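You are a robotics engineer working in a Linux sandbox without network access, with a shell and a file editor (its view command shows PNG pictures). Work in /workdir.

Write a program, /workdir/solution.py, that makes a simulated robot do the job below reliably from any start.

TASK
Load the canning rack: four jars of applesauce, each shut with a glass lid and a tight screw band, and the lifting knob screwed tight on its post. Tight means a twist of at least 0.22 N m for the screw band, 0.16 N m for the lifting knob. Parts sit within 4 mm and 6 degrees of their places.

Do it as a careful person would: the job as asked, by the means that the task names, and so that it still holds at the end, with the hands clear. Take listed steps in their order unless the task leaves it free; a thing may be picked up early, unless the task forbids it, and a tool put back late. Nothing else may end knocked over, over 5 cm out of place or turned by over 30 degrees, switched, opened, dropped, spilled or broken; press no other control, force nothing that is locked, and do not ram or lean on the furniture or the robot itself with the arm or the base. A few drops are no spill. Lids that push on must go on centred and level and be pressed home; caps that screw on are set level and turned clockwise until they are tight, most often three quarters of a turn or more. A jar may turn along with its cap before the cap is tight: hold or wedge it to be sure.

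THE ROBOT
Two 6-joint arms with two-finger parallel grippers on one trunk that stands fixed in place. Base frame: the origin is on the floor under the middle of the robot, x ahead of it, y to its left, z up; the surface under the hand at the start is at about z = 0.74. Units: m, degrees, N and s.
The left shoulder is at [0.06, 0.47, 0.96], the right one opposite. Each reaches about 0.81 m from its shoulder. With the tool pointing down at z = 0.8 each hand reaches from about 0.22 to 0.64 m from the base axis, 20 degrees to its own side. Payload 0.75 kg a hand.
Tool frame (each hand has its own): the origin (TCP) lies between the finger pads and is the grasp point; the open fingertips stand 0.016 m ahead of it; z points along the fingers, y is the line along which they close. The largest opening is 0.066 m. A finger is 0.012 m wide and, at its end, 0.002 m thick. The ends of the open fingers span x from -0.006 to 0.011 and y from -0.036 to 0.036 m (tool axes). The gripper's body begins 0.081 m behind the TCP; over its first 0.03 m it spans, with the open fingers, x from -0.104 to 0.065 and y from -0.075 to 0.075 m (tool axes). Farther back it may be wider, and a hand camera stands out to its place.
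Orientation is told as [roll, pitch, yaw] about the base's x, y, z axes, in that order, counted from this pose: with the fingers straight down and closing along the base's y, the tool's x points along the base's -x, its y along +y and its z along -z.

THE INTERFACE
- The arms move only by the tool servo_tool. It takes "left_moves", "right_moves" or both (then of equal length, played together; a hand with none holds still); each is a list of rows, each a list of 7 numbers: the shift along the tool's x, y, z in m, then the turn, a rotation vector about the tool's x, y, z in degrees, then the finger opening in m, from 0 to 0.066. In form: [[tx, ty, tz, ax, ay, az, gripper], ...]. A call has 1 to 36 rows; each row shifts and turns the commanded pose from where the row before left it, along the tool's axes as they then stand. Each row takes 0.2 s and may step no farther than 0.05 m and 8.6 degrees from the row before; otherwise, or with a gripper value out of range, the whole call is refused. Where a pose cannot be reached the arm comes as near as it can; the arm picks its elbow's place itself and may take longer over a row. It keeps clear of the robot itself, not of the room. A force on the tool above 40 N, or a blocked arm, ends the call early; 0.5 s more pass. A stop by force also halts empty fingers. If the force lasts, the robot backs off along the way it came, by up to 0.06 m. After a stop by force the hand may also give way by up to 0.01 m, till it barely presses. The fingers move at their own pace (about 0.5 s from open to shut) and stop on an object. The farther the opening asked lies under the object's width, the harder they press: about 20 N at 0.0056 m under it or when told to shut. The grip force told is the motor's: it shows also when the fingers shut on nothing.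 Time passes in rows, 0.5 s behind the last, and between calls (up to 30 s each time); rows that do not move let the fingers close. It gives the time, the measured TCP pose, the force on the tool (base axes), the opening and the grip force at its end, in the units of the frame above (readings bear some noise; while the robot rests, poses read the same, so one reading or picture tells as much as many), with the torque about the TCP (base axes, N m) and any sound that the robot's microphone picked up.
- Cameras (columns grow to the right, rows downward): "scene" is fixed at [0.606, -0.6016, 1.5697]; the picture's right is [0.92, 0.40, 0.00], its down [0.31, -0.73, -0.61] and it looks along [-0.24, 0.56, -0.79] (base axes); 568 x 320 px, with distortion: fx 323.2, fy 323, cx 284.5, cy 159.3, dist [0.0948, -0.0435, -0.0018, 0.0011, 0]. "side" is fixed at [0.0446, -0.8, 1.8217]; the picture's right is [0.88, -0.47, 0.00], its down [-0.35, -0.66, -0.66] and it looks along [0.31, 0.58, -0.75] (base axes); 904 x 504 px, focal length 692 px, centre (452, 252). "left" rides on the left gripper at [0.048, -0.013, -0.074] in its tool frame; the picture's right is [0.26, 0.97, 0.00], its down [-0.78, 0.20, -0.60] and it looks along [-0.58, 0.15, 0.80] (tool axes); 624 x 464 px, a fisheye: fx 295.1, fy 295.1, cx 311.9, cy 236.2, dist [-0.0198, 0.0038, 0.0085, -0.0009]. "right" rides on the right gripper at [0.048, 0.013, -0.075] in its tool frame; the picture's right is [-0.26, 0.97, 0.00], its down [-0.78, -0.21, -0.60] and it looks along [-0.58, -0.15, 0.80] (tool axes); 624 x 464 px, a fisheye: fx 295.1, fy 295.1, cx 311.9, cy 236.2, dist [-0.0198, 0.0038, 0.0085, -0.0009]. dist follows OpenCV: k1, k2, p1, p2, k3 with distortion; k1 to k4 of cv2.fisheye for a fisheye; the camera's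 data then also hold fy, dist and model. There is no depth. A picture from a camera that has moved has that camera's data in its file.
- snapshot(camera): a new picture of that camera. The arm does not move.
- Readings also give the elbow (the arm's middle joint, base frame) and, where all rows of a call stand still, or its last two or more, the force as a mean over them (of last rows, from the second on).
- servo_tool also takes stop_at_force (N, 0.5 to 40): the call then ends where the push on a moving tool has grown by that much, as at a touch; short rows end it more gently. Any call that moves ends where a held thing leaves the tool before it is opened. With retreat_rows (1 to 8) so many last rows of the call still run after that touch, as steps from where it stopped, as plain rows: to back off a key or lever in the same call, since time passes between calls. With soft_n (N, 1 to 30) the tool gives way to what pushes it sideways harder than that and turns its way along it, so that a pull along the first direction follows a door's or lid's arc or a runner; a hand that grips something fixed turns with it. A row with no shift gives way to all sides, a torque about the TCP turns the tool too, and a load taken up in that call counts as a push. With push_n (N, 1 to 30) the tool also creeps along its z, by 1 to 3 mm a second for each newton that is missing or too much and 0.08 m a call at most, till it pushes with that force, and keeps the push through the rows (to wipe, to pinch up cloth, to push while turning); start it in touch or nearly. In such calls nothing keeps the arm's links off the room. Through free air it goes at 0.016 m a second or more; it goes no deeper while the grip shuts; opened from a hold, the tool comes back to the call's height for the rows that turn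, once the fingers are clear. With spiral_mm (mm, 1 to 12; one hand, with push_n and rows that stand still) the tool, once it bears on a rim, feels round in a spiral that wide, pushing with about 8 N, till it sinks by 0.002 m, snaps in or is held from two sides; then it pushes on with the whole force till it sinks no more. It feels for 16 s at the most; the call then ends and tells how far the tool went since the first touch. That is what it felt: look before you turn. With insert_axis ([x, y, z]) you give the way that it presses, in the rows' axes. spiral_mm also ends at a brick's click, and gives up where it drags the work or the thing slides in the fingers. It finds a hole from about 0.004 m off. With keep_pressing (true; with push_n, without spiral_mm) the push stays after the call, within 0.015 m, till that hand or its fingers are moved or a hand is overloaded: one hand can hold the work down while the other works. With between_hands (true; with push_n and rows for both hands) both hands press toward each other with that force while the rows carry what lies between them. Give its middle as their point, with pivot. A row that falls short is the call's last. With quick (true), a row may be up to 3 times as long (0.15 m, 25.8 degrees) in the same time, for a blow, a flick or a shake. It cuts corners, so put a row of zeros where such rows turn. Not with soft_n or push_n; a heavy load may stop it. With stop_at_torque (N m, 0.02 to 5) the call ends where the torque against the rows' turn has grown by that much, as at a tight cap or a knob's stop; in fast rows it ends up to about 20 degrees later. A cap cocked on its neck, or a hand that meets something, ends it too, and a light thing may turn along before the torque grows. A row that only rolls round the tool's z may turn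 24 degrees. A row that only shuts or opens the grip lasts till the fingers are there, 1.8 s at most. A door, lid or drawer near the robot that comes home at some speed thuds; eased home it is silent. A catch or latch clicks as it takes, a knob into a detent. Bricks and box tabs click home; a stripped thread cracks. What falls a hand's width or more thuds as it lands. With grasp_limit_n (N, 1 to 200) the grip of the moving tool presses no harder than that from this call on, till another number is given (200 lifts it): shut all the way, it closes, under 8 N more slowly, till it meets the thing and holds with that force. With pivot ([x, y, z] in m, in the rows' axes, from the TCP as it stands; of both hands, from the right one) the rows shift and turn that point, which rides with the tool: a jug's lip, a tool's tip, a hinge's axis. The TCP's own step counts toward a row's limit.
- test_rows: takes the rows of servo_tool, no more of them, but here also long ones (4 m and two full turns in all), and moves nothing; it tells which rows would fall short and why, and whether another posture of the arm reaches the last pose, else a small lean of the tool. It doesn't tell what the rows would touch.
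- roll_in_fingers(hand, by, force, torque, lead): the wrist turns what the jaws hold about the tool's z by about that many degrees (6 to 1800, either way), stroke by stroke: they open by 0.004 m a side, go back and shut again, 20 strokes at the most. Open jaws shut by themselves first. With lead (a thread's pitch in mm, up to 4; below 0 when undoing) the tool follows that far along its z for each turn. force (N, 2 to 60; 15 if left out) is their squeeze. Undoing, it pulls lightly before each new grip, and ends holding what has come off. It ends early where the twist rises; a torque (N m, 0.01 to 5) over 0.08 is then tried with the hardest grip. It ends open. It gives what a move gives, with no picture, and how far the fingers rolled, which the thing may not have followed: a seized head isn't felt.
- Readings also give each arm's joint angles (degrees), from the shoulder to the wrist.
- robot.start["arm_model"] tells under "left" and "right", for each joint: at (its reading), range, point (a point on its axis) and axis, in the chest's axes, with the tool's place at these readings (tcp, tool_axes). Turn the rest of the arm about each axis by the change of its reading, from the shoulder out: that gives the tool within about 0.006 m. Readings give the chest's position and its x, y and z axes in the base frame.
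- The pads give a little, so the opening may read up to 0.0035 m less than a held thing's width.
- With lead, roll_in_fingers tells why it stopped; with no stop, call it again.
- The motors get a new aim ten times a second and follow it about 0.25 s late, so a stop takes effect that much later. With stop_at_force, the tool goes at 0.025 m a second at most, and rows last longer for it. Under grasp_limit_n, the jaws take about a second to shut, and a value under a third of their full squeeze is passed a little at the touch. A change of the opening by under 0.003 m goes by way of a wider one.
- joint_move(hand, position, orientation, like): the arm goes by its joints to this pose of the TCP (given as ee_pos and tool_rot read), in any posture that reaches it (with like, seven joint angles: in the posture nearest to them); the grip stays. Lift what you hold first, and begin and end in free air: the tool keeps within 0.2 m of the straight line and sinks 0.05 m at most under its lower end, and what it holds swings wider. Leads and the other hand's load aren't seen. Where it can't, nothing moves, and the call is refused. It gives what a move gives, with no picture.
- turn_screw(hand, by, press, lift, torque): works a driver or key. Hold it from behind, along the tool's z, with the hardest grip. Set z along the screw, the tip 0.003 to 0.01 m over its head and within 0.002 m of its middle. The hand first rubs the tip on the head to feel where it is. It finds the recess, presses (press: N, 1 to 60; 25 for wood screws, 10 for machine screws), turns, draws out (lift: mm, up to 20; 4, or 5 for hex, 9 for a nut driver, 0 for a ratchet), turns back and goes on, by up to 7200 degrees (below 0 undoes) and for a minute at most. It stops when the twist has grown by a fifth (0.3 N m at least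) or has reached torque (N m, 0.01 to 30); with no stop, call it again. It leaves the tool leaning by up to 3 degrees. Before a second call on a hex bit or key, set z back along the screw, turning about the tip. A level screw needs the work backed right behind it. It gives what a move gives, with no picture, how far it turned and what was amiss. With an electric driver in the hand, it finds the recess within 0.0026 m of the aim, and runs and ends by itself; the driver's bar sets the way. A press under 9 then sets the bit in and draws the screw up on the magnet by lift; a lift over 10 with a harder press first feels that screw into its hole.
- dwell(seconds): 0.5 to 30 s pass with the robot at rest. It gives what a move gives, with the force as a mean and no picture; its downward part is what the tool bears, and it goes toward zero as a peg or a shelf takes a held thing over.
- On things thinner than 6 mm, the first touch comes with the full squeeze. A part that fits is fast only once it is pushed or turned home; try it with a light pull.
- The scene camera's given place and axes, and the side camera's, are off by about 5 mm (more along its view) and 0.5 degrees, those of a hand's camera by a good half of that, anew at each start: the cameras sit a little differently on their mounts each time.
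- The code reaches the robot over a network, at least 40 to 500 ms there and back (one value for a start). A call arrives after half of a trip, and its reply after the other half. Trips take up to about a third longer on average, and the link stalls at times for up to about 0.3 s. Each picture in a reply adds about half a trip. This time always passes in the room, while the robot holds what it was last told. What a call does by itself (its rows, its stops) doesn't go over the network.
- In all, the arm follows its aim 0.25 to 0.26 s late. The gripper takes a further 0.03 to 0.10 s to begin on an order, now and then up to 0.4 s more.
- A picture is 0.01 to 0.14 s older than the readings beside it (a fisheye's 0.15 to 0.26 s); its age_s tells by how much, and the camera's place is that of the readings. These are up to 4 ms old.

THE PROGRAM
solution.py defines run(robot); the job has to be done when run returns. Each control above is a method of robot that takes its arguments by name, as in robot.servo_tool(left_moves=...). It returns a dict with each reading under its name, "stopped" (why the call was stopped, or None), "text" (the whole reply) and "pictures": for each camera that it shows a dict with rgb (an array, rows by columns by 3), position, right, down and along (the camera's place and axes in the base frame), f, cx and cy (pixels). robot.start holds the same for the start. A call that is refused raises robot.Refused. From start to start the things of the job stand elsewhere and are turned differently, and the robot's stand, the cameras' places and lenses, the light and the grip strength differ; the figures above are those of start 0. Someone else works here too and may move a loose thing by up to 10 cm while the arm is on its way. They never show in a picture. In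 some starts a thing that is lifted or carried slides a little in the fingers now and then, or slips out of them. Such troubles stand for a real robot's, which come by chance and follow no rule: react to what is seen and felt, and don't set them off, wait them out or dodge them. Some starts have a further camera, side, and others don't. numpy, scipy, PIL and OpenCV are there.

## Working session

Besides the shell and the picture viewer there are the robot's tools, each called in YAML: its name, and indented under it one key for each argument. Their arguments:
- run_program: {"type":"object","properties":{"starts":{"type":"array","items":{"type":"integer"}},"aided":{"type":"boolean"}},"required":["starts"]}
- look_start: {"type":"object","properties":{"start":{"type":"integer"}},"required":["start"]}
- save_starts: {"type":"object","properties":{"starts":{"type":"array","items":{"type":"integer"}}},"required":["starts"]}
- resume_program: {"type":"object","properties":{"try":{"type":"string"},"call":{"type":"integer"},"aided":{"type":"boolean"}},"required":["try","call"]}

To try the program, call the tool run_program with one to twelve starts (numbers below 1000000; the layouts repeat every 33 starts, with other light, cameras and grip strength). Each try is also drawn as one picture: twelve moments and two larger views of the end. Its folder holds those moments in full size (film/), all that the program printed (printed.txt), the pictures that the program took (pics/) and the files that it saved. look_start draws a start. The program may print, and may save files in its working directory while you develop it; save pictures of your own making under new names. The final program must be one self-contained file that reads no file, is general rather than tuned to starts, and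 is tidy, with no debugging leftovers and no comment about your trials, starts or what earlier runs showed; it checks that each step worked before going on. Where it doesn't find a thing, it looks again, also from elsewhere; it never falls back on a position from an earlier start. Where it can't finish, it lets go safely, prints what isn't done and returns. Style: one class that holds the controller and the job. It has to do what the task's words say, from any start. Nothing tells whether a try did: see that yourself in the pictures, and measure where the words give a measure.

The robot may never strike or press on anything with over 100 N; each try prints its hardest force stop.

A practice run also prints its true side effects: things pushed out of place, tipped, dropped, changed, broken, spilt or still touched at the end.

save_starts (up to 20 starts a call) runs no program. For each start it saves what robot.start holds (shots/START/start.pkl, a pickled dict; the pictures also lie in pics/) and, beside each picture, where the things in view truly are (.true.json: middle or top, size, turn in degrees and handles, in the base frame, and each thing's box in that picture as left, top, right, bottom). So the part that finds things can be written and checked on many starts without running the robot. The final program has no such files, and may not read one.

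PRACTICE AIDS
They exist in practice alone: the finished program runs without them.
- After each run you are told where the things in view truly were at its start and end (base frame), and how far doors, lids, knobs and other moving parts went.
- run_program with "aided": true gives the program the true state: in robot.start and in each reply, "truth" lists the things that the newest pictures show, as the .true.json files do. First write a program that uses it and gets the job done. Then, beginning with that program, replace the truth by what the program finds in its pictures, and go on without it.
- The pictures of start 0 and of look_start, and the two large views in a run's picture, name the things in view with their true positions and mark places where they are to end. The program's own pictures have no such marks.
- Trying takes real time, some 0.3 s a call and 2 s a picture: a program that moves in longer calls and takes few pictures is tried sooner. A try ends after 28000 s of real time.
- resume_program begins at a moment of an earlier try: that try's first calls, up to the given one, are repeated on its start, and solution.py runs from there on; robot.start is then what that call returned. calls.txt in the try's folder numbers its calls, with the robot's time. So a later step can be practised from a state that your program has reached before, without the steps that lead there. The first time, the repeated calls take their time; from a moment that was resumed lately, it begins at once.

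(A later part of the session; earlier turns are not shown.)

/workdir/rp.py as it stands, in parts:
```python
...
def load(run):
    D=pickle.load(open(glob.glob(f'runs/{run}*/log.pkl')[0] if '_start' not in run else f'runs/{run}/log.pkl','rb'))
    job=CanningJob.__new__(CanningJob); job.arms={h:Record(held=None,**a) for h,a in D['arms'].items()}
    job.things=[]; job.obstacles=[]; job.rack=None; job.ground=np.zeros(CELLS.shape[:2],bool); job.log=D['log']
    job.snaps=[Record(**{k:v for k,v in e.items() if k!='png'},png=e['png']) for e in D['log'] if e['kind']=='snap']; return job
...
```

```bash
cd /workdir; sed -n 421,840p src/c_job.py
```

```text
        free = cv2.morphologyEx(np.uint8(self.ground | self.footprints(0.006)), cv2.MORPH_CLOSE, np.ones((7, 7)))
        for x, y, radius, _ in self.obstacles:
            free[disc([x, y, 0], radius)] = 0
        return cv2.distanceTransform(free, cv2.DIST_L2, 5) * CELL

    def spots(self, thing, movable=()):
        """Places on the table where a thing could stand, and a cost for how cramped each one is."""
        cells = CELLS[::5, ::5].reshape(-1, 3)
        room = np.minimum(on_map(self.table_room(), cells), self.gap(cells[:, None], [thing, *movable]))
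        room -= PARTS[thing.kind].radius
        return cells[room > 0.008], 200 * np.clip(0.022 - room[room > 0.008], 0, 1)

    def stance_costs(self, hand, kind, at, axes, without):
        """The cost of each stance for holding a part here; infinite where it is out of reach or not clear."""
        position, tool = grip_pose(kind, at, axes, bearing(hand, at) + YAWS, TILTS)
        usable = reachable(inverse(hand, position, tool)) & reachable(inverse(hand, position + Z * 0.03, tool))
        costs = np.full(YAWS.shape, np.inf)
        if usable.any():
            points = hand_points(jaws_for(kind))
            body, points = points[:, 2] < -0.03, placed(points, position[usable], tool[usable])
            floor = TABLE + 0.004 * (1 - on_map(self.ground, points))
            sunk = np.clip(floor - points[..., 2], 0, 1).max(1)
            gap = np.minimum(self.gap(points, without), points[:, body, 2].min(1) - TABLE)
            cost = TILTS[usable] / 12 + (YAWS[usable] / 50) ** 2 + np.clip((0.014 - gap) / 0.005, 0, 9) ** 2 + sunk * 700
            costs[usable] = np.where(gap > 0.001, cost, np.inf)
        return costs

    def plan(self, thing, goals, upright=False):
        """The cheapest way for one hand to take a thing to one of these goals with an unchanged tilt, if any."""
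        best = None
        for hand in SIDE:
            taking = self.stance_costs(hand, thing.kind, thing.at, thing.axes, [thing])
            taking += self.chance.uniform(0, 0.3, taking.shape) + np.where(upright & (TILTS > 0), np.inf, 0)
            for goal in goals if np.isfinite(taking).any() else ():
                without = [thing, goal.base] if goal.base.kind in JARS or thing.kind == "knob" else [thing]
                putting = self.stance_costs(hand, thing.kind, place_of(goal), np.eye(3), without)
                costs = taking.min(1) + putting.min(1) + goal.cost
                row = costs.argmin()
                if costs[row] < (best.cost if best else np.inf):
                    best = Record(thing=thing, goal=goal, hand=hand, cost=costs[row], tilt=TILTS[row, 0],
                                  take=YAWS[row, taking[row].argmin()], put=YAWS[row, putting[row].argmin()])
        return best

    def plan_for_any(self, things, goals, upright=False):
        """The cheapest plan for any of these things; failing that, the first leg of a way by another place."""
        plans = [plan for plan in (self.plan(thing, goals, upright) for thing in things) if plan]
        if plans:
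            return min(plans, key=lambda plan: plan.cost)
        for thing in things:
            cells, costs = self.spots(thing)
            costs = costs + 10 * (length(cells - thing.at) + length(cells - place_of(goals[0])))
            for cell in cells[np.argsort(costs)][::3]:
                plan = self.plan(thing, [on_table(cell)])
                if plan and self.plan_from(thing, cell, goals[:3], upright):
                    return plan
        raise RuntimeError(f"no hand can take a {things[0].kind} to its place")

    def plan_from(self, thing, at, goals, upright):
        """The plan that a thing would have if it stood elsewhere."""
        pose, (thing.at, thing.axes) = (thing.at, thing.axes), (at, np.eye(3))
        plan = self.plan(thing, goals, upright)
        thing.at, thing.axes = pose
        return plan

    def can_screw_at(self, at, without):
        """Whether the right hand can turn a band on a jar here, and the left hand can come to hold the jar."""
        position, tool = grip_pose("shut", at, np.eye(3), np.arange(0, 360, 15), np.zeros(24))
        return (length((at - shoulder("right"))[:2]) < UPRIGHT_REACH + 0.008 and length(at - shoulder("left")) < 0.77
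                and length((at - self.rack.at)[:2]) > RACK_RADIUS
                and self.gap(placed(hand_points(OPEN), position, tool), without).min() > 0.005)

    def rack_goal(self):
        """The nearest place for the rack at which a hand can reach its post from straight above."""
        reach = min(length((self.rack.at - shoulder(hand))[:2]) for hand in SIDE)
        if reach < UPRIGHT_REACH + 0.008:
            return self.rack.at
        goals = np.vstack([ring(UPRIGHT_REACH - 0.005, TABLE, shoulder(hand), count=360) for hand in SIDE])
        ways = self.rack.at + np.linspace(0.2, 1, 9)[:, None, None] * (goals - self.rack.at)
        lack = np.clip(RACK_RADIUS + 0.005 - on_map(self.table_room(), ways).min(0), 0, 1)
        return goals[np.argmin(length(goals - self.rack.at) + 20 * lack)]

    # Handling

    def approach(self, hand, thing, kind, yaw, tilt):
        """Bring the open hand just above a thing; returns the pose in which to hold it as this kind of part."""
        self.use(hand)
        self.set_jaws(hand, jaws_for(kind))
        yaw = yaw + bearing(hand, thing.at)
        self.inspect(hand, thing, thing.axes @ pointing(yaw, tilt), AHEAD)
        part = PARTS[kind]
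        above = Z * (part.height - part.hold + part.depth + 0.006)
        position, axes = grip_pose(kind, thing.at, thing.axes, yaw, tilt)
        self.travel(hand, position + above + Z * 0.012, axes)
        for _ in range(3):
            self.settle(hand, position + above, axes, 0.001)
            self.look(hand)
            if not any(thing is other for other in self.things):
                raise RuntimeError(f"the {kind} has been moved")
            aimed, (position, axes) = position, grip_pose(kind, thing.at, thing.axes, yaw, tilt)
            if length((position - aimed)[:2]) < 0.0015:
                break
        return position, axes

    def take_hold(self, hand, kind, position, axes):
        if self.lower(hand, position, axes) > 0.005:
            raise RuntimeError(f"the fingers do not get down beside the {kind}")
        self.grip(hand, kind)

    def take_along(self, hand, thing):
        """Count a thing as part of the hand."""
        position, axes = self.pose(hand)
        self.forget(thing)
        self.arms[hand].held = Record(kind=thing.kind, at=(thing.at - position) @ axes * [1, 0, 1],
                                      axes=axes.T @ thing.axes)

    def let_go(self, hand):
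        """Open the hand and draw it up; returns the thing that it held, as it then stands."""
        arm, (position, axes) = self.arms[hand], self.pose(hand)
        held, arm.held = arm.held, None
        self.set_jaws(hand, jaws_for(held.kind) if held else OPEN)
        self.move(hand, position + Z * 0.035, within_reach(hand, position + Z * 0.035, axes), 0.01)
        if held:
            return Record(kind=held.kind, at=position + axes @ held.at, axes=np.eye(3), range=0.2, sightings=2,
                          view=None)

    def put_down(self, hand, goal, yaw, tilt):
        """Measure the goal and the held part together, and lower the one into the other."""
        held, base = self.arms[hand].held, goal.base
        axes = pointing(yaw + bearing(hand, place_of(goal)), tilt)
        for _ in range(3):
            if base.kind in JARS:
                self.inspect(hand, base, axes, BESIDE)
            else:
                offset = BESIDE + Z * PARTS[held.kind].hold * 0.5
                view = self.look_at(hand, place_of(goal) + Z * goal.sink, axes, offset)
                if base is self.rack and not self.trace_rack(view):
                    raise RuntimeError("the rack has been moved")
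                if base is not self.rack and self.gap(base.at[None]) < PARTS[held.kind].radius:
                    raise RuntimeError("the place is taken")
            posed = leaning(axes @ held.axes[:, 2]).T @ axes if tilt else axes
            position = place_of(goal) - posed @ held.at
            above = position + Z * (goal.sink + 0.006)
            self.travel(hand, above + Z * 0.012, posed)
            self.settle(hand, above, posed, 0.003 if base.kind == "table" else 0.0007)
            if self.lower(hand, position - Z * 0.001, posed) < (0.009 if held.kind == "lid" else 0.004 + goal.sink / 5):
                return
            self.move(hand, above, posed)
        raise RuntimeError(f"the {held.kind} does not go into its place")

    def carry_out(self, plan):
        """Pick a thing up, put it down at its goal and see that it is there."""
        hand, thing, base = plan.hand, plan.thing, plan.goal.base
        if base is self.rack:
            self.inspect_rack(hand)
        self.take_hold(hand, thing.kind, *self.approach(hand, thing, thing.kind, plan.take, plan.tilt))
        self.take_along(hand, thing)
        self.put_down(hand, plan.goal, plan.put, plan.tilt)
        axes, thing = self.pose(hand)[1], self.let_go(hand)
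        if base.kind in JARS:
            thing, base.kind = base, "lidded" if thing.kind == "lid" else "banded"
        else:
            self.things.append(thing)
        if base is self.rack and thing.kind == "knob":
            self.knob_on = True
        else:
            self.inspect(hand, thing, axes, AHEAD)

    def set_aside(self, thing, wanted):
        """Move a thing to a free place outside the wanted ones, away from the rack's way and the right hand's work."""
        cells, costs = self.spots(thing)
        in_way = distance_to_line(cells, self.rack.at, self.rack_goal()) < RACK_RADIUS + 0.045
        in_work = (length((cells - shoulder("right"))[:, :2]) < UPRIGHT_REACH + 0.07) & (cells[:, 1] > -0.2)
        costs = costs + 10 * length(cells - thing.at) + 5 * in_way + 2 * in_work + 100 * wanted(cells)
        order = np.argsort(costs)[:120:2]
        self.carry_out(self.plan_for_any([thing], [on_table(cells[i], costs[i]) for i in order if costs[i] < 100]))

    # Screwing

    def rewind(self, hand, kind, position):
        """Let go of a cap, turn the wrist back and take hold again."""
        self.set_jaws(hand, jaws_for(kind))
        self.roll(hand, -WRIST_RANGE - self.joints(hand)[5])
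        self.move(hand, position, leaning(-self.pose(hand)[1][:, 2]).T @ self.pose(hand)[1])
        self.grip(hand, kind)

    def tighten(self, hand, kind, step, twist, strokes):
        """Turn a cap clockwise, stroke by stroke, until it resists with this twist."""
        position = self.pose(hand)[0]
        for _ in range(strokes):
            self.roll(hand, WRIST_RANGE - self.joints(hand)[5], step, stop_at_torque=0.13)
            while self.joints(hand)[5] < WRIST_RANGE - 5:
                self.roll(hand, 4)
                felt = self.reading[hand + "_wrist_torque"][2]
                if felt > twist:
                    self.roll(hand, -6)
                    return
                if felt < 0.1:
                    self.roll(hand, WRIST_RANGE - self.joints(hand)[5], step, stop_at_torque=0.13)
            self.rewind(hand, kind, position)
        raise RuntimeError("the thread does not get tight")

    def side_pose(self, jar):
        """The lowest clear pose in which the left hand can hold a jar from the side, above where it stands."""
        for height, yaw in product(np.arange(0.08, 0.24, 0.01), (0, -10, 10, -20, 20)):
            position, axes = jar.at + Z * height, pointing(bearing("left", jar.at) + yaw, 90)
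            way = position - np.outer(np.linspace(0, 0.09, 7), axes[:, 2])
            points = placed(hand_points(OPEN), way, axes)
            if points[..., 2].min() > TABLE + 0.025 and self.gap(points, [jar]).min() > 0.015:
                break
        return position, axes

    def screw_band(self, jar):
        """Run a band down on the table, then lift the jar by it and tighten it against the left hand."""
        self.rewind_above("right", "shut", *self.approach("right", jar, "shut", 0, 0))
        position, axes = self.pose("right")
        self.move("right", position - Z * 0.003, axes)
        self.roll("right", 2 * WRIST_RANGE, 20)
        self.rewind("right", "shut", position - Z * 0.003)
        self.roll("right", WRIST_RANGE, 20)

        hold, side = self.side_pose(jar)
        standby = hold - 0.09 * side[:, 2]
        aloft = np.append(standby[:2], 1.0) - 0.04 * side[:, 2]
        self.swing("left", aloft, pointing(bearing("left", aloft), 90), -1)
        self.travel("left", standby, side)
        jar.at, jar.kind = np.append(jar.at[:2], TABLE), "shut"
        self.take_along("right", jar)
        held, (position, axes) = self.arms["right"].held, self.pose("right")
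        try:
            self.move("right", position + Z * (hold[2] - 0.028 - TABLE), axes, 0.012)
            held.kind = "banded"
            self.hold_from_side(side)
            self.tighten("right", "shut", 5, BAND_TWIST, 4)
            held.kind = "shut"
        finally:
            if self.width("right") > 0.05:
                self.set_jaws("left", OPEN)
                self.move("left", self.pose("left")[0] - 0.09 * side[:, 2], side)
        axes = self.pose("right")[1]
        self.lower("right", position - Z * 0.001, leaning(-axes[:, 2]).T @ axes)
        self.things.append(self.let_go("right"))
        self.roll("right", -self.joints("right")[5])
        self.travel("left", aloft, side)

    def rewind_above(self, hand, kind, position, axes):
        """Turn the open hand back to the start of its range, go down and take hold of a cap."""
        self.roll(hand, -WRIST_RANGE - self.joints(hand)[5])
        self.take_hold(hand, kind, position, axes @ about(Z, -WRIST_RANGE - self.posture(hand, position, axes)[5]))

    def hold_from_side(self, side):
        """Find the jar that hangs in the right hand, and grip its body with the left one."""
        held, (position, axes) = self.arms["right"].held, self.pose("right")
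        fit = trace([self.view_of(self.snapshot("left"))], [SHUT_JAR], position + axes @ held.at, axes @ held.axes,
                    (0.004, 0.004, 0.002), 2, pivot=0.07, reaches=(20, 12, 8, 5, 3))
        if fit.score < 0.3:
            raise RuntimeError("the jar has not come up with its band")
        hold = fit.at + 0.028 * fit.axes[:, 2]
        self.settle("left", hold - 0.05 * side[:, 2], side, 0.0012, -0.012 * side[:, 2])
        self.move("left", hold, side, 0.008)
        self.grip("left", "jar")

    def screw_knob(self, hand):
        self.inspect_rack(hand)
        self.set_jaws(hand, jaws_for("knob"))
        position, axes = grip_pose("knob", self.rack.at + Z * 0.108, np.eye(3), bearing(hand, self.rack.at), 0)
        self.travel(hand, position + Z * 0.04, axes)
        self.settle(hand, position + Z * 0.028, axes, 0.0007)
        self.rewind_above(hand, "knob", position, axes)
        self.tighten(hand, "knob", 16, KNOB_TWIST, 12)
        self.knob_tight = True
        self.let_go(hand)
        self.roll(hand, -self.joints(hand)[5])

    # The job

    def shut_next_jar(self, jars):
        """Take the jar that is furthest along one step further."""
        stage = max(JARS.index(jar.kind) for jar in jars)
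        jars = [jar for jar in jars if jar.kind == JARS[stage]]
        ready = [jar for jar in jars if self.can_screw_at(jar.at, [jar])]
        if not ready:
            self.bring_to_work(min(jars, key=lambda jar: length(jar.at - shoulder("right"))))
        elif ready[0].kind == "banded":
            self.screw_band(ready[0])
        else:
            kind, sink = ("lid", 0.0055) if ready[0].kind == "jar" else ("band", 0.013)
            self.carry_out(self.plan_for_any(self.needed(kind), [seat(ready[0], Z * 0.0625, sink)]))

    def bring_to_work(self, jar):
        """Bring a jar to where its band can be screwed on, or clear such a place."""
        others = [thing for thing in self.things if thing is not jar and not self.in_rack(thing)]
        for movable in [[], *([other] for other in others), others]:
            cells, costs = self.spots(jar, movable)
            reach = length((cells - shoulder("right"))[:, :2])
            costs = costs + 20 * length(cells - shoulder("left")) + 40 * np.clip(reach - 0.53, 0, 1)
            order = [i for i in np.argsort(costs) if reach[i] < UPRIGHT_REACH and costs[i] < 19][:30]
            goals = [on_table(cells[i], costs[i]) for i in order if self.can_screw_at(cells[i], [jar, *movable])]
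            if goals and not movable:
                return self.carry_out(self.plan_for_any([jar], goals))
            if goals:
                at = goals[0].base.at
                blocker = min(movable, key=lambda thing: length(thing.at - at))
                return self.set_aside(blocker, lambda cells: length(cells - at) < 0.11)
        raise RuntimeError("there is no room to work")

    def empty_wells(self):
        """The empty wells as goals; those far from the arms are to be filled first."""
        wells = [seat(self.rack, well + Z * PLATE, WELL_RIM - PLATE) for well in WELLS]
        for well in wells:
            well.cost = -150 * min(length(place_of(well) - shoulder(hand)) for hand in SIDE)
        return [well for well in wells if all(length(jar.at - place_of(well)) > 0.02 for jar in self.known(*JARS))]

    def drag_rack(self, goal):
        """Clear the rack's way, then pull it by its post to where the knob can be screwed on."""
        for thing in self.things:
            way = RACK_RADIUS + PARTS[thing.kind].radius + 0.008
            if not self.in_rack(thing) and distance_to_line(thing.at, self.rack.at, goal) < way:
                return self.set_aside(thing, lambda cells: distance_to_line(cells, self.rack.at, goal) < way + 0.012)
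        hand = min(SIDE, key=lambda hand: length(goal - shoulder(hand)))
        self.inspect_rack(hand)
        self.set_jaws(hand, 0.04)
        post = self.rack.at + Z * 0.106
        axes = within_reach(hand, post + Z * 0.04, pointing(bearing(hand, post)))
        self.travel(hand, post + Z * 0.045, axes)
        self.settle(hand, post + Z * 0.035, axes, 0.002)
        self.lower(hand, post, axes)
        self.set_jaws(hand, 0)
        if not 0.004 < self.width(hand) < 0.02:
            raise RuntimeError("the hand has missed the post")
        start = self.pose(hand)[0]
        self.move(hand, post + goal - self.rack.at, axes, 0.008)
        self.shift_rack(self.rack.at + self.pose(hand)[0] - start, self.rack.axes)
        self.set_jaws(hand, 0.04)
        self.move(hand, self.pose(hand)[0] + Z * 0.04, axes)
        self.inspect_rack(hand)

    def needed(self, *kinds):
        """The loose things of these kinds; if none is known, the table is looked over again."""
        things = [thing for thing in self.known(*kinds) if not self.in_rack(thing)]
        if not things:
            self.survey()
            raise RuntimeError(f"no {kinds[0]} was in sight")
        return things

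    def loaded(self):
        return [jar for jar in self.known("shut") if self.rack and self.in_rack(jar)]

    def step(self):
        """Do the next thing that the job needs."""
        if not self.rack:
            return self.survey()
        loose = self.needed(*JARS) if len(self.loaded()) < 4 else []
        shut = [jar for jar in loose if jar.kind == "shut"]
        unshut = [jar for jar in self.known(*JARS) if jar.kind != "shut"]
        plans = [plan for plan in (self.plan(jar, self.empty_wells()) for jar in shut) if plan]
        in_work = [jar for jar in shut if self.can_screw_at(jar.at, [jar])]
        goal = self.rack_goal()
        if plans:
            self.carry_out(min(plans, key=lambda plan: plan.cost))
        elif unshut and in_work:
            self.set_aside(in_work[0], lambda cells: length((cells - shoulder("right"))[:, :2]) < UPRIGHT_REACH + 0.05)
        elif unshut:
            self.shut_next_jar(unshut)
        elif goal is not self.rack.at:
            self.drag_rack(goal)
        elif shut:
            self.carry_out(self.plan_for_any(shut, self.empty_wells()))
        elif not self.knob_on:
            self.carry_out(self.plan_for_any(self.needed("knob"), [seat(self.rack, Z * 0.111, 0.006)], upright=True))
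        else:
            self.screw_knob(min(SIDE, key=lambda hand: length(self.rack.at - shoulder(hand))))

    def recover(self):
        """Set down what the hands still hold, and draw them back."""
        for hand, arm in self.arms.items():
            if arm.held and abs(self.width(hand) - PARTS[arm.held.kind].width) > 0.0035:
                arm.held = None
            if arm.held:
                position, axes = self.pose(hand)
                cells, costs = self.spots(arm.held)
                tilt = lean_of(-axes[:, 2])
                for cell in cells[np.argsort(costs + 20 * length(cells - position))]:
                    stances = self.stance_costs(hand, arm.held.kind, cell, np.eye(3), [])[round(tilt / 5)]
                    if stances.min() < 9:
                        self.put_down(hand, on_table(cell), YAWS[0, stances.argmin()], tilt)
                        break
                self.things.append(self.let_go(hand))
            elif not arm.parked and self.joints(hand)[4] > 0:
                self.let_go(hand)

    def missing(self):
        """What is not done, in words."""
        count = 4 - len(self.loaded())
        return [f"{count} jars are not shut and loaded"] * (count > 0) + ["the knob is not tight"] * (not self.knob_tight)

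    def run(self):
        failures = []
        for _ in range(70):
            if not self.missing() or len(failures) > 14:
                break
            try:
                self.step()
            except (RuntimeError, self.robot.Refused) as trouble:
                failures.append(trouble)
                self.recover()
        for hand in SIDE:
            self.park(hand)
        if self.missing():
            print("Not done:", "; ".join(self.missing()), *(f"({trouble})" for trouble in failures[-1:]))


def run(robot):
    CanningJob(robot).run()
```

```bash
cd /workdir; cat dev.py rp.py mapv.py t9.py common.py; cat osim.py
```

```text
# ---- development wrapper (not part of the final program)
import pickle, traceback, time as _time
np.set_printoptions(precision=4, suppress=True, linewidth=220)
_NM = {'jar': 'preserving jar', 'lidded': 'preserving jar', 'banded': 'preserving jar', 'shut': 'preserving jar', 'lid': 'glass lid', 'band': 'screw band', 'knob': 'lifting knob', 'rack': 'canning rack'}


def run(robot):
    log = []; out = open('ev.txt', 'w'); st = Record(n=0, truth=[], depth=0, pics=0, t=0)
    def say(*a): print('%4d %5.0f' % (st.n, st.t), ' ' * st.depth, *a, file=out, flush=True)
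    class Proxy:
        start = robot.start; Refused = robot.Refused
        def __getattr__(s, name):
            def f(**k):
                r = getattr(robot, name)(**k); st.n += 1; st.t = r.get('time', st.t)
                if r.get('truth'): st.truth = r['truth']
                if name != 'snapshot':
                    if r.get('stopped'): say('STOP', r['stopped'][:110])
                    for l in r['text'].split('\n'):
                        if 'out of reach' in l or 'sound' in l.lower() or 'fell short' in l: say('TEXT', l[:170])
                    log.append(dict(kind=name, n=st.n, args=k, r={a: b for a, b in r.items() if a not in ('pictures', 'truth')}))
                return r
            return f
    job = CanningJob(Proxy())
    def tr(kind, at, axes):
        h = POST_TOP if kind == 'rack' else .068 if kind in JARS else PARTS[kind].height
        c = at + axes[:, 2] * h / 2; T = [t for t in st.truth if t['name'] == _NM[kind]]
        if not T: return ''
        t = min(T, key=lambda t: length(t['centre'] - c)); return 'err%s tilt%s' % (np.round((c - t['centre']) * 1000, 1), t['tilt'])
    def fmt(a):
        if isinstance(a, Record):
            if hasattr(a, 'thing'): return 'PLAN %s %s->%s %s t%d y%d/%d c%.1f' % (a.hand, fmt(a.thing), a.goal.base.kind, place_of(a.goal).round(3), a.tilt, a.take, a.put, a.cost)
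            if hasattr(a, 'kind'): return '%s%s' % (a.kind, a.at.round(3))
            return '.'
        if isinstance(a, np.ndarray): return str(a.round(4)) if a.size < 4 else '.'
        return str(a) if isinstance(a, (str, int, float)) else '.'
    def wrapm(name, after=None, before=True):
        f = getattr(job, name)
        def g(*a, **k):
            if before: say(name, *map(fmt, a)); st.depth += 1
            try:
                r = f(*a, **k)
                if after: after(r, *a)
                return r
            except RuntimeError as e:
                if name == 'step': say('TROUBLE', e)
                raise
            finally:
                if before: st.depth -= 1
        setattr(job, name, g)
    for n in ('carry_out', 'screw_band', 'screw_knob', 'drag_rack', 'recover', 'set_aside'): wrapm(n)
    wrapm('step', before=False)
    def a_survey(r):
        say('errors', *[(h, a.error.round(1)) for h, a in job.arms.items()]); say('obstacles', len(job.obstacles), 'rack', job.rack.at)
        say(*['%s%s#%d' % (t.kind, t.at.round(3), t.sightings) for t in job.things])
        pickle.dump((job.ground, job.obstacles, [(t.kind, t.at) for t in job.things], job.rack), open('map%d.pkl' % st.n, 'wb'))
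    wrapm('survey', a_survey)
    def a_snap(shot, hand):
        arm = job.arms[hand]; st.pics += 1; shot.n = st.n
        log.append(dict(kind='snap', n=st.n, hand=hand, q=shot.q, opening=shot.opening, truth=st.truth, held=arm.held and dict(vars(arm.held)),
                        things=[(t.kind, t.at.copy(), t.axes) for t in job.things], rack=job.rack and (job.rack.at, job.rack.axes), other=job.pose('right' if hand == 'left' else 'left'),
                        png=cv2.imencode('.png', shot.rgb)[1]))
    wrapm('snapshot', a_snap, False)
    def a_look(view, hand):
        held = job.arms[hand].held
        if held: say('inhand', held.kind, (held.at * 1000).round(1), 'lean%.1f' % lean_of((view.tool[1] @ held.axes)[:, 2]), tr(held.kind, view.tool[0] + view.tool[1] @ held.at, view.tool[1] @ held.axes))
    wrapm('look', a_look, False)
    wrapm('inspect', lambda r, h, t, *a: say('seen', fmt(t), 'lean%.1f' % t.lean, tr(t.kind, t.at, t.axes)), False)
    wrapm('trace_rack', lambda r, v: say('rack', r, job.rack.at, '%.1f' % turn_of(job.rack.axes)[2], tr('rack', job.rack.at, job.rack.axes)), False)
    n0 = Record(n=0)
    def a_settle(r, h, p, *a): say('settle', h[0], ((job.pose(h)[0] - p) * 1000).round(1))
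    wrapm('settle', a_settle, False)
    wrapm('lower', lambda r, h, p, *a: say('lower', h[0], ((job.pose(h)[0] - p) * 1000).round(1), 'F', job.reading[h + '_contact_force']), False)
    wrapm('set_jaws', lambda r, h, o, *a: o or say('grip', h[0], job.width(h), job.reading[h + '_finger_force']), False)
    wrapm('roll', lambda r, h, a, *b: a > 0 and say('roll', h[0], int(a), 'q6 %d' % job.joints(h)[5], 'T', job.reading[h + '_wrist_torque'][2], 'z%.4f' % job.pose(h)[0][2], 'F', job.reading[h + '_contact_force'], job.width(h), r), False)
    try:
        job.run()
        say('END', job.missing())
        print('END', job.missing(), 'calls', st.n, 'pics', st.pics, 't', st.t)
    except Exception:
        say(traceback.format_exc()); print(traceback.format_exc()[-600:])
    finally:
        pickle.dump(dict(log=log, arms={h: dict(error=a.error, camera=a.camera, table=getattr(a, 'table', None)) for h, a in job.arms.items()}), open('log.pkl', 'wb'))
import pickle,glob,sys,time
exec(''.join(open(f'src/{n}.py').read() for n in('a_geom','b_vision','c_job')))
from zoom import grid
np.set_printoptions(precision=4,suppress=True,linewidth=200)
NM={'jar':'preserving jar','lidded':'preserving jar','banded':'preserving jar','shut':'preserving jar','lid':'glass lid','band':'screw band','knob':'lifting knob','rack':'canning rack'}
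def load(run):
    D=pickle.load(open(glob.glob(f'runs/{run}*/log.pkl')[0] if '_start' not in run else f'runs/{run}/log.pkl','rb'))
    job=CanningJob.__new__(CanningJob); job.arms={h:Record(held=None,**a) for h,a in D['arms'].items()}
    job.things=[]; job.obstacles=[]; job.rack=None; job.ground=np.zeros(CELLS.shape[:2],bool); job.log=D['log']
    job.snaps=[Record(**{k:v for k,v in e.items() if k!='png'},png=e['png']) for e in D['log'] if e['kind']=='snap']; return job
def shot(e): return Record(hand=e.hand,q=e.q,opening=e.opening,rgb=cv2.imdecode(e.png,1))
def vw(job,e):
    job.arms[e.hand].held=e.held and Record(**e.held); return job.view_of(shot(e))
def at_n(job,n): return min(job.snaps,key=lambda e:abs(e.n-n))
def draw(v,things=(),txt='',k=1):
    im=cv2.cvtColor(v.rgb,4).copy(); edge=cv2.morphologyEx(v.clear,cv2.MORPH_GRADIENT,np.ones((2,2)))>0; im[edge]=(255,80,0)
    for d in things:
        for o in PARTS[d.kind].shape:
            P=find_edges(v,o,d.at,d.axes,3)[0]
            for p in project(v,P): cv2.circle(im,(int(p[0]+.5),int(p[1]+.5)),1,(0,0,255),-1)
        p=project(v,d.at+Z*PARTS[d.kind].mark); cv2.putText(im,d.kind,(int(p[0]-12),int(p[1]+4)),0,.45,(255,255,255))
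    im=cv2.resize(im,None,fx=k,fy=k,interpolation=cv2.INTER_AREA); cv2.putText(im,txt,(3,15),0,.5,(0,255,255)); return im
def show(run,ns,k=.75,cols=4):
    job=load(run); ims=[]
    for n in ns:
        e=at_n(job,n); v=vw(job,e); D=detect(v,0); h=job.arms[e.hand].held
        if h: D.append(Record(kind=h.kind,at=v.tool[0]+v.tool[1]@h.at,axes=v.tool[1]@h.axes)); 
        ims.append(draw(v,D,'%s %d %s'%(run[-9:],e.n,e.hand),k))
    return ims
if __name__=='__main__':
    ims=[]
    for a in sys.argv[1:]:
        r,ns=a.split(':'); ims+=show(r,[int(n) for n in ns.split(',')])
    grid(ims,min(4,len(ims)))
import pickle,glob,sys,numpy as np,cv2
from zoom import grid
from sol import *
ims=[]
for r in sys.argv[1:]:
  for d in sorted(glob.glob(f'runs/{r}*')):
    g,obs,th,rack=pickle.load(open(sorted(glob.glob(d+'/map*.pkl'))[0],'rb'))
    im=np.dstack([g*60,g*110,g*60]).astype(np.uint8); P=lambda x,y:(int((y+.6)/CELL),int((x-.15)/CELL))
    for x,y,r_,t in sorted(obs,key=lambda o:o[3]): cv2.circle(im,P(x,y),int(r_/CELL),(0,int(max(0,255-(t-.74)*1500)),255),-1)
    for k,a in th: cv2.circle(im,P(*a[:2]),int(PARTS[k].radius/CELL),dict(jar=(0,160,255),lid=(255,255,0),band=(255,0,255)).get(k,(255,255,255)),1)
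    cv2.circle(im,P(*rack.at[:2]),41,(255,255,255),1); im=im[::-1,::-1].copy(); cv2.putText(im,d[5:],(3,290),0,.5,(255,255,255)); ims.append(im)
grid(ims,min(4,len(ims)))
from rp import *
def why(v,kind,t):
    part=PARTS[kind]; at=np.array(t['centre'])-Z*(.034 if kind in JARS else part.height/2)
    ang=lean_of(v.eye-at-Z*part.mark); vis=(sample(v.clear,project(v,ring(.022,part.mark)+at))>.99).mean()
    if ang>60 or vis<.8: return
    names={n for n,*_ in part.look.rings}; L=dict(zip(names,from_above(v,part.mark+.003,*(v.shades[n] for n in names))))
    m=sum(w*ring_mean(L[n],i,o) for n,i,o,w in part.look.rings); mm=m[disc(at,.012)].max()
    f=trace_part(v,kind,at,np.eye(3),(.005,.005,.0005),1)
    C=[(sh,np.percentile(shade_round(v,sh,f.at+ring(r,part.mark)),[25,75]).round(2)) for sh,r,*_ in part.look.circles]
    ar=shade_round(v,'bare',ring(.052,TABLE,f.at))
    return 'ang%d rng%.2f match%.2f score%.2f seen%.2f like%d around%.2f'%(ang,length(v.eye-at),mm,f.score,f.seen,looks_like(v,kind,f),ar.mean()),C
if __name__=='__main__':
  for r in('024_start0','024_start1','024_start2'):
    job=load(r); n=0
    for e in job.snaps:
        v=vw(job,e); D=detect(v,0)
        for t in e.truth:
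            for k in('jar','lid','band','knob'):
              if t['name']==NM[k] and not any(length((d.at-t['centre'])[:2])<.015 for d in D):
                w=why(v,k,t)
                if w and n<14: print(r[-1],e.n,k,w[0],*(['%s%s'%c for c in w[1]] if 'like0' in w[0] else [])); n+=1
import json,glob,pickle,numpy as np,cv2
def truth(s):
    out=[]
    for f in sorted(glob.glob(f'shots/{s}/pics/*.true.json')):
        for t in json.load(open(f))['things']:
            if not any(o['name']==t['name'] and o['centre']==t['centre'] for o in out): out.append(t)
    return out
def start(s): return pickle.load(open(f'shots/{s}/start.pkl','rb'))
import sys,time,pickle
exec(''.join(open(f'src/{n}.py').read() for n in('a_geom','b_vision','c_job')))
from common import truth
from multiprocessing import Pool
K={'preserving jar':'jar','glass lid':'lid','screw band':'band','lifting knob':'knob'}
class Sim(CanningJob):
    def __init__(s,n):
        T=truth(n); s.log=[]; s.chance=np.random.default_rng(0); s.knob_on=s.knob_tight=False; s.things=[]; s.leaf=1
        g=lambda nm:([t for t in T if t['name']==nm]+[None])[0]
        r=g('canning rack'); c=np.array(r['centre']); s.rack=Record(kind='rack',at=np.r_[c[:2],TABLE],axes=about(Z,r['yaw'])); s.c=c
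        b=g('lid board') or dict(centre=c+[-.02,-.175,0],yaw=90); bc=np.array(b['centre'])
        for t in T:
            if t['name'] in K:
                k=K[t['name']]; ax=about(X,t['tilt']*(1 if t['centre'][1]<bc[1] else -1))
                s.things.append(Record(kind=k,at=np.array(t['centre'])-ax[:,2]*PARTS[k].height/2,axes=ax,sightings=5,range=.1))
        front=min(c[0]-.235,min(t.at[0] for t in s.things)-.042); left=max(c[1]+.29,max(t.at[1] for t in s.things)+.035)
        L=(CELLS-bc)@about(Z,b['yaw'])
        s.table=(CELLS[...,0]>front)&(CELLS[...,1]<left)&~((abs(L[...,0])<.035)&(abs(L[...,1])<.15))&~((CELLS[...,0]>c[0]+.2)&(abs(CELLS[...,1]-c[1]-.02)<.22))
        gh=g('gear head'); gh=np.array(gh['centre']) if gh else c+[-.08,-.42,0]; m=g('motor unit'); m=np.array(m['centre']) if m else gh+[.11,0,0]
        s.obstacles=[(*gh[:2],.028,.80),(*m[:2],.03,.87),(gh[0]-.043,gh[1]-.083,.03,.78)]
        s.ground=np.zeros_like(s.table); s.upd()
    def upd(s): s.ground=s.ground|(s.table&~s.footprints(.002))
    def survey(s): raise RuntimeError('survey')
    def carry_out(s,p):
        t,g=p.thing,p.goal; at=place_of(g); gs=[]
        for a,ax,y,wo in((t.at,t.axes,p.take,[t]),(at,np.eye(3),p.put,[t,g.base] if g.base.kind in JARS or t.kind=='knob' else [t])):
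            P=placed(hand_points(jaws_for(t.kind)),*grip_pose(t.kind,a,ax,bearing(p.hand,a)+y,p.tilt)); gs.append(s.gap(P,wo))
            Q=P[abs(P[:,1]-s.c[1]-.02)<.22]
            if len(Q): s.leaf=min(s.leaf,((s.c[0]+.2+.75*(Q[:,2]-TABLE)-Q[:,0])*.8).min())
        s.log.append('%s%s%s%d%s'%(t.kind,{'table':'>T','rack':'>R'}.get(g.base.kind,''),p.hand[0].upper(),p.tilt,'!%d'%(min(gs)*1000) if min(gs)<.006 else ''))
        if g.base.kind in JARS: s.forget(t); g.base.kind='lidded' if t.kind=='lid' else 'banded'
        else: t.at=at; t.axes=np.eye(3)
        if t.kind=='knob' and g.base is s.rack: s.knob_on=True
        s.upd()
    def screw_band(s,j):
        p,a=s.side_pose(j); j.kind='shut'; s.log.append('S(%.2f,%.2f,h%d)'%(*j.at[:2],(p[2]-TABLE)*100-2.8))
    def drag_rack(s,goal):
        for t in s.things:
            if not s.in_rack(t) and distance_to_line(t.at,s.rack.at,goal)<RACK_RADIUS+PARTS[t.kind].radius+.008: return CanningJob.drag_rack(s,goal)
        s.log.append('DRAG%.2f'%length(goal-s.rack.at)); s.shift_rack(goal,s.rack.axes); s.upd()
    def screw_knob(s,h): s.knob_tight=True
def one(n):
    s=Sim(n); t=time.time()
    try:
        for i in range(45):
            if not s.missing(): break
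            s.step()
        else: s.log.append('LOOP')
    except RuntimeError as e: s.log.append('FAIL '+str(e))
    return n,s.log,s.leaf,time.time()-t
if __name__=='__main__':
    V='-v' in sys.argv; N=[int(a) for a in sys.argv[1:] if a!='-v']
    for n,log,leaf,t in Pool(2).imap(one,N or range(33)):
        import re
        odd=[l for l in log if '!' in l or l.startswith(('FAIL','LOOP','DRAG')) or re.match('(lid|band|knob|shut)>T',l) or re.search('[LR](40|45|50)',l)]
        print(n,len(log),'leaf%.3f'%leaf,'%ds'%t,' '.join(log if V else odd[:14]),'h',max([int(l[l.index('h')+1:-1]) for l in log if l.startswith('S(')]+[0]))
```

```bash
cd /workdir; cat runs/024_start0/ev.txt | head -12; cat zoom.py; cat tv.py t2.py t3.py t4.py; python - <<'E'
from rp import *
job=load('024_start0'); print([ (e.n,e.hand) for e in job.snaps][:30])
E
```

```text
   0     0  survey
  32    57   errors ('left', array([-0.9, -0.7,  0.5,  2.7,  0.3,  1.2, -0.6, -2. , -0.9, -0. ,  0.1])) ('right', array([-0.3, -0.9,  0.4,  0.9,  0.8, -0.5,  1.1,  0.2, -1.6,  0.1, -0.1]))
  32    57   obstacles 484 rack [ 0.5536 -0.005   0.74  ]
  32    57   jar[0.479 0.256 0.74 ]#3 jar[0.494 0.166 0.74 ]#2 lid[ 0.359 -0.335  0.741]#4 lid[ 0.528 -0.169  0.749]#5 band[ 0.439 -0.27   0.74 ]#4 band[ 0.529 -0.271  0.74 ]#5 knob[ 0.365 -0.037  0.74 ]#5 lid[ 0.358 -0.134  0.75 ]#3 band[ 0.322 -0.257  0.74 ]#2 band[ 0.615 -0.288  0.74 ]#3 lid[ 0.625 -0.166  0.745]#3
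  32    57  carry_out PLAN left jar[0.494 0.166 0.74 ]->table [ 0.425 -0.088  0.74 ] t30 y-70/0 c27.2
  41    91  TROUBLE the jar is not where it was
  41    91  recover
  43    95  carry_out PLAN left jar[0.479 0.256 0.74 ]->table [ 0.425 -0.088  0.74 ] t25 y-110/0 c23.7
  50   107  TROUBLE the jar is not where it was
  50   107  recover
  52   111  TROUBLE no hand can take a jar to its place
  52   111  recover
import pickle,cv2,numpy as np
from geo import *
def pics(run):
    D=pickle.load(open(f'runs/{run}/log.pkl','rb'))
    if isinstance(D,tuple):
        return [dict(e,truth=D[0],cam=e['h']) for e in D[-1] if e.get('pic')]
    return [e for e in D if e['kind']=='snap']
def zoom(e,c,half=80,k=3,gain=1.0):
    im=cv2.cvtColor(np.asarray(e['pic']['rgb']),cv2.COLOR_RGB2BGR)
    u,v=(proj(e['pic'],np.array(c)) if len(c)==3 else np.array(c)).astype(int)
    im=cv2.copyMakeBorder(im,300,300,300,300,0)[v+300-half:v+300+half,u+300-half:u+300+half]
    return cv2.resize(np.clip(im*gain,0,255).astype(np.uint8),None,fx=k,fy=k,interpolation=cv2.INTER_CUBIC),(u-half,v-half)
def grid(ims,cols,out='v/m.png'):
    ims=list(ims); H=max(i.shape[0] for i in ims); W=max(i.shape[1] for i in ims)
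    ims=[cv2.copyMakeBorder(i,0,H-i.shape[0],0,W-i.shape[1],0) for i in ims]
    while len(ims)%cols: ims.append(ims[0]*0)
    cv2.imwrite(out,np.vstack([np.hstack(ims[i:i+cols]) for i in range(0,len(ims),cols)]))
def closest(runs,name,n=3,maxang=45):
    out=[]
    for r in runs:
        for i,e in enumerate(pics(r)):
            if e['cam'] not in('left','right'): continue
            c,R=campose(e['pic'])
            for t in e['truth'] or []:
                if t['name']==name:
                    d=np.array(t['centre'])-c
                    if np.degrees(np.arccos(d@R[:,2]/np.linalg.norm(d)))<maxang: out.append((np.linalg.norm(d),r,i,e,t))
    out.sort(key=lambda a:a[0]); return out
import pickle,sys,time
exec(open('src/a_geom.py').read()+open('src/b_vision.py').read())
import calv
from zoom import pics,grid
from geo import rpose
np.set_printoptions(precision=2,suppress=True,linewidth=200)
NM={'jar':'preserving jar','lid':'glass lid','band':'screw band','knob':'lifting knob'}
def mk(e,col,err=None):
    h=e['cam']; p,R=rpose(e['r'],h); pic=e['pic']; cv=calv.view(e)
    v=Record(hand=h,q=inverse(h,p,R),lens=R.T@(cv.eye-p),mount=R.T@cv.R,focal=cv.f,centre=cv.c,dist=cv.dist,clear=cv.free,shades=shades(pic['rgb'],col),rgb=pic['rgb']); return v
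def aim(v,err):
    p,R=true_pose(v.hand,v.q,err); R=R@turn([*err[9:],0]); v.eye=p+R@v.lens; v.axes=R@v.mount; v.tool=p,R
def err0(s,h):
    x=calv.XK[calv.keys.index((f'023_start{s}',h))]; return np.r_[x[:6],x[9:],0,0]
def allviews(s,tags=None):
    E=[dict(e,s=s) for e in pics(f'023_start{s}') if e['cam']!='scene' and e['tag'] not in('shut','half')]
    col={h:table_colour([e['pic']['rgb'] for e in E if e['cam']==h and e['tag']=='survey']) for h in SIDE}
    for e in E:
        if tags is None or e['tag'] in tags:
            v=mk(e,col[e['cam']]); cv=calv.cview(e); v.eye=cv.eye; v.axes=cv.R; yield e,v
def match(e,d):
    c=[t for t in e['truth'] if t['name']==NM.get(d.kind)]; ctr=d.at+d.axes[:,2]*PARTS[d.kind].height/2
    t=min(c,key=lambda t:length(t['centre']-ctr)) if c else None
    return (t,ctr-t['centre']) if t is not None and length(t['centre']-ctr)<.02 else (None,None)
def crop(v,d,txt=''):
    u,w=np.clip(project(v,d.at+Z*PARTS[d.kind].mark),-50,[670,510]).astype(int); im=cv2.copyMakeBorder(cv2.cvtColor(np.asarray(v.rgb),4),200,200,200,200,0)
    for o in PARTS[d.kind].shape:
        for p in np.clip(project(v,o.points[::4]@d.axes.T+d.at),-150,[750,600]): im[int(p[1]+200.5),int(p[0]+200.5)]=(0,0,255)
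    im=cv2.resize(im[w+140:w+260,u+140:u+260],None,fx=1.6,fy=1.6); cv2.putText(im,txt,(2,12),0,.42,(0,255,255)); return im
from tv import *
from multiprocessing import Pool
def one(s):
    out=[]
    for e,v in allviews(s):
        DD=detect(v,0)
        for k,n in NM.items():
            if e['tag'] in('hi '+n,'lo '+n):
                t=min([t for t in e['truth'] if t['name']==n] or [None],key=lambda t:t and length((t['centre']-v.eye)[:2]))
                if t and not any(match(e,d)[0] is t for d in DD): out.append(dict(s=s,miss=k,t=t,tag=e['tag'],im=crop(v,Record(kind=k,at=t['centre']-Z*PARTS[k].height/2,axes=np.eye(3)),'MISS '+e['tag'][:2]),d=Record(kind='miss',range=9)))
        for d in DD:
            t,er=match(e,d); z=PARTS[d.kind].mark; F={}
            for r in (.006,.012,.0212,.0235,.028):
                uv=project(v,ring(r,z)@d.axes.T+d.at); ok=sample(v.clear,uv)>.99
                for n in ('orange','red','sauce','dark','grey'): F[n,r]=np.percentile(sample(v.shades[n],uv[ok]),[15,50,85]) if ok.any() else np.zeros(3)
            out.append(dict(s=s,d=d,t=t,er=er,F=F,view=np.degrees(np.arccos(unit(v.eye-d.at)[2])),ray=unit(d.at-v.eye),im=crop(v,d,'%s %.2f'%(d.kind,d.score))))
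    return out
if __name__=='__main__': pickle.dump(sum(Pool(2).map(one,calv.S8),[]),open('det.pkl','wb'))
from tv import *
D=pickle.load(open('det.pkl','rb'))
for k,fs in dict(jar=[('sauce',.012,0),('sauce',.028,1)],lid=[('orange',.0212,1),('red',.0212,1),('red',.012,2),('dark',.012,2)],lidded=[('orange',.0212,1),('red',.0212,1),('red',.012,2)],band=[('orange',.0235,0),('orange',.006,1)],banded=[('orange',.0235,0),('orange',.012,1),('dark',.012,1)],knob=[('dark',.012,0),('dark',.028,1),('orange',.0235,1)]).items():
    for good in (1,0):
        G=[o for o in D if o['d'].kind==k and (o['t'] is not None)==good]
        if not G: continue
        P=lambda x:np.percentile(x,[0,5,50,95,100])
        print(k,good,len(G),'score',P([o['d'].score for o in G]),'view',P([o['view'] for o in G])[2:].round())
        0 and print('     ',*[f"{n}{r}:{P([o['F'][n,r][i] for o in G])}" for n,r,i in fs])
        if good:
            print('      xy',np.percentile([length(o['er'][:2])*1000 for o in G if o['d'].range<.2],[50,90,100]))
            for lo,hi in((0,.2),(.2,.3),(.3,.5)):
                H=[o for o in G if lo<o['d'].range<hi]; al=np.array([o['er']@o['ray'] for o in H])*1000; la=np.array([length(o['er']-o['ray']*(o['er']@o['ray'])) for o in H])*1000
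                print('      range',hi,len(H),'along %.1f+-%.1f'%(al.mean(),al.std()),'lat',np.percentile(la,[50,90]),'tilt',np.percentile([abs(lean_of(o['d'].axes[:,2])-o['t']['tilt']) for o in H],[50,90]) if k=='lid' else '')
from tv import *
D=pickle.load(open('det.pkl','rb'))
ims=[o['im'] for o in D if 'miss' in o][:27]+[o['im'] for o in D if o['t'] is None][:18]
print(len([o for o in D if 'miss' in o]),len([o for o in D if o['t'] is None]))
grid(ims,9)
[(4, 'left'), (6, 'left'), (8, 'left'), (10, 'left'), (12, 'left'), (14, 'left'), (16, 'left'), (20, 'right'), (22, 'right'), (24, 'right'), (26, 'right'), (28, 'right'), (30, 'right'), (32, 'right'), (37, 'left'), (39, 'left'), (41, 'left'), (46, 'left'), (48, 'left'), (50, 'left')]
```

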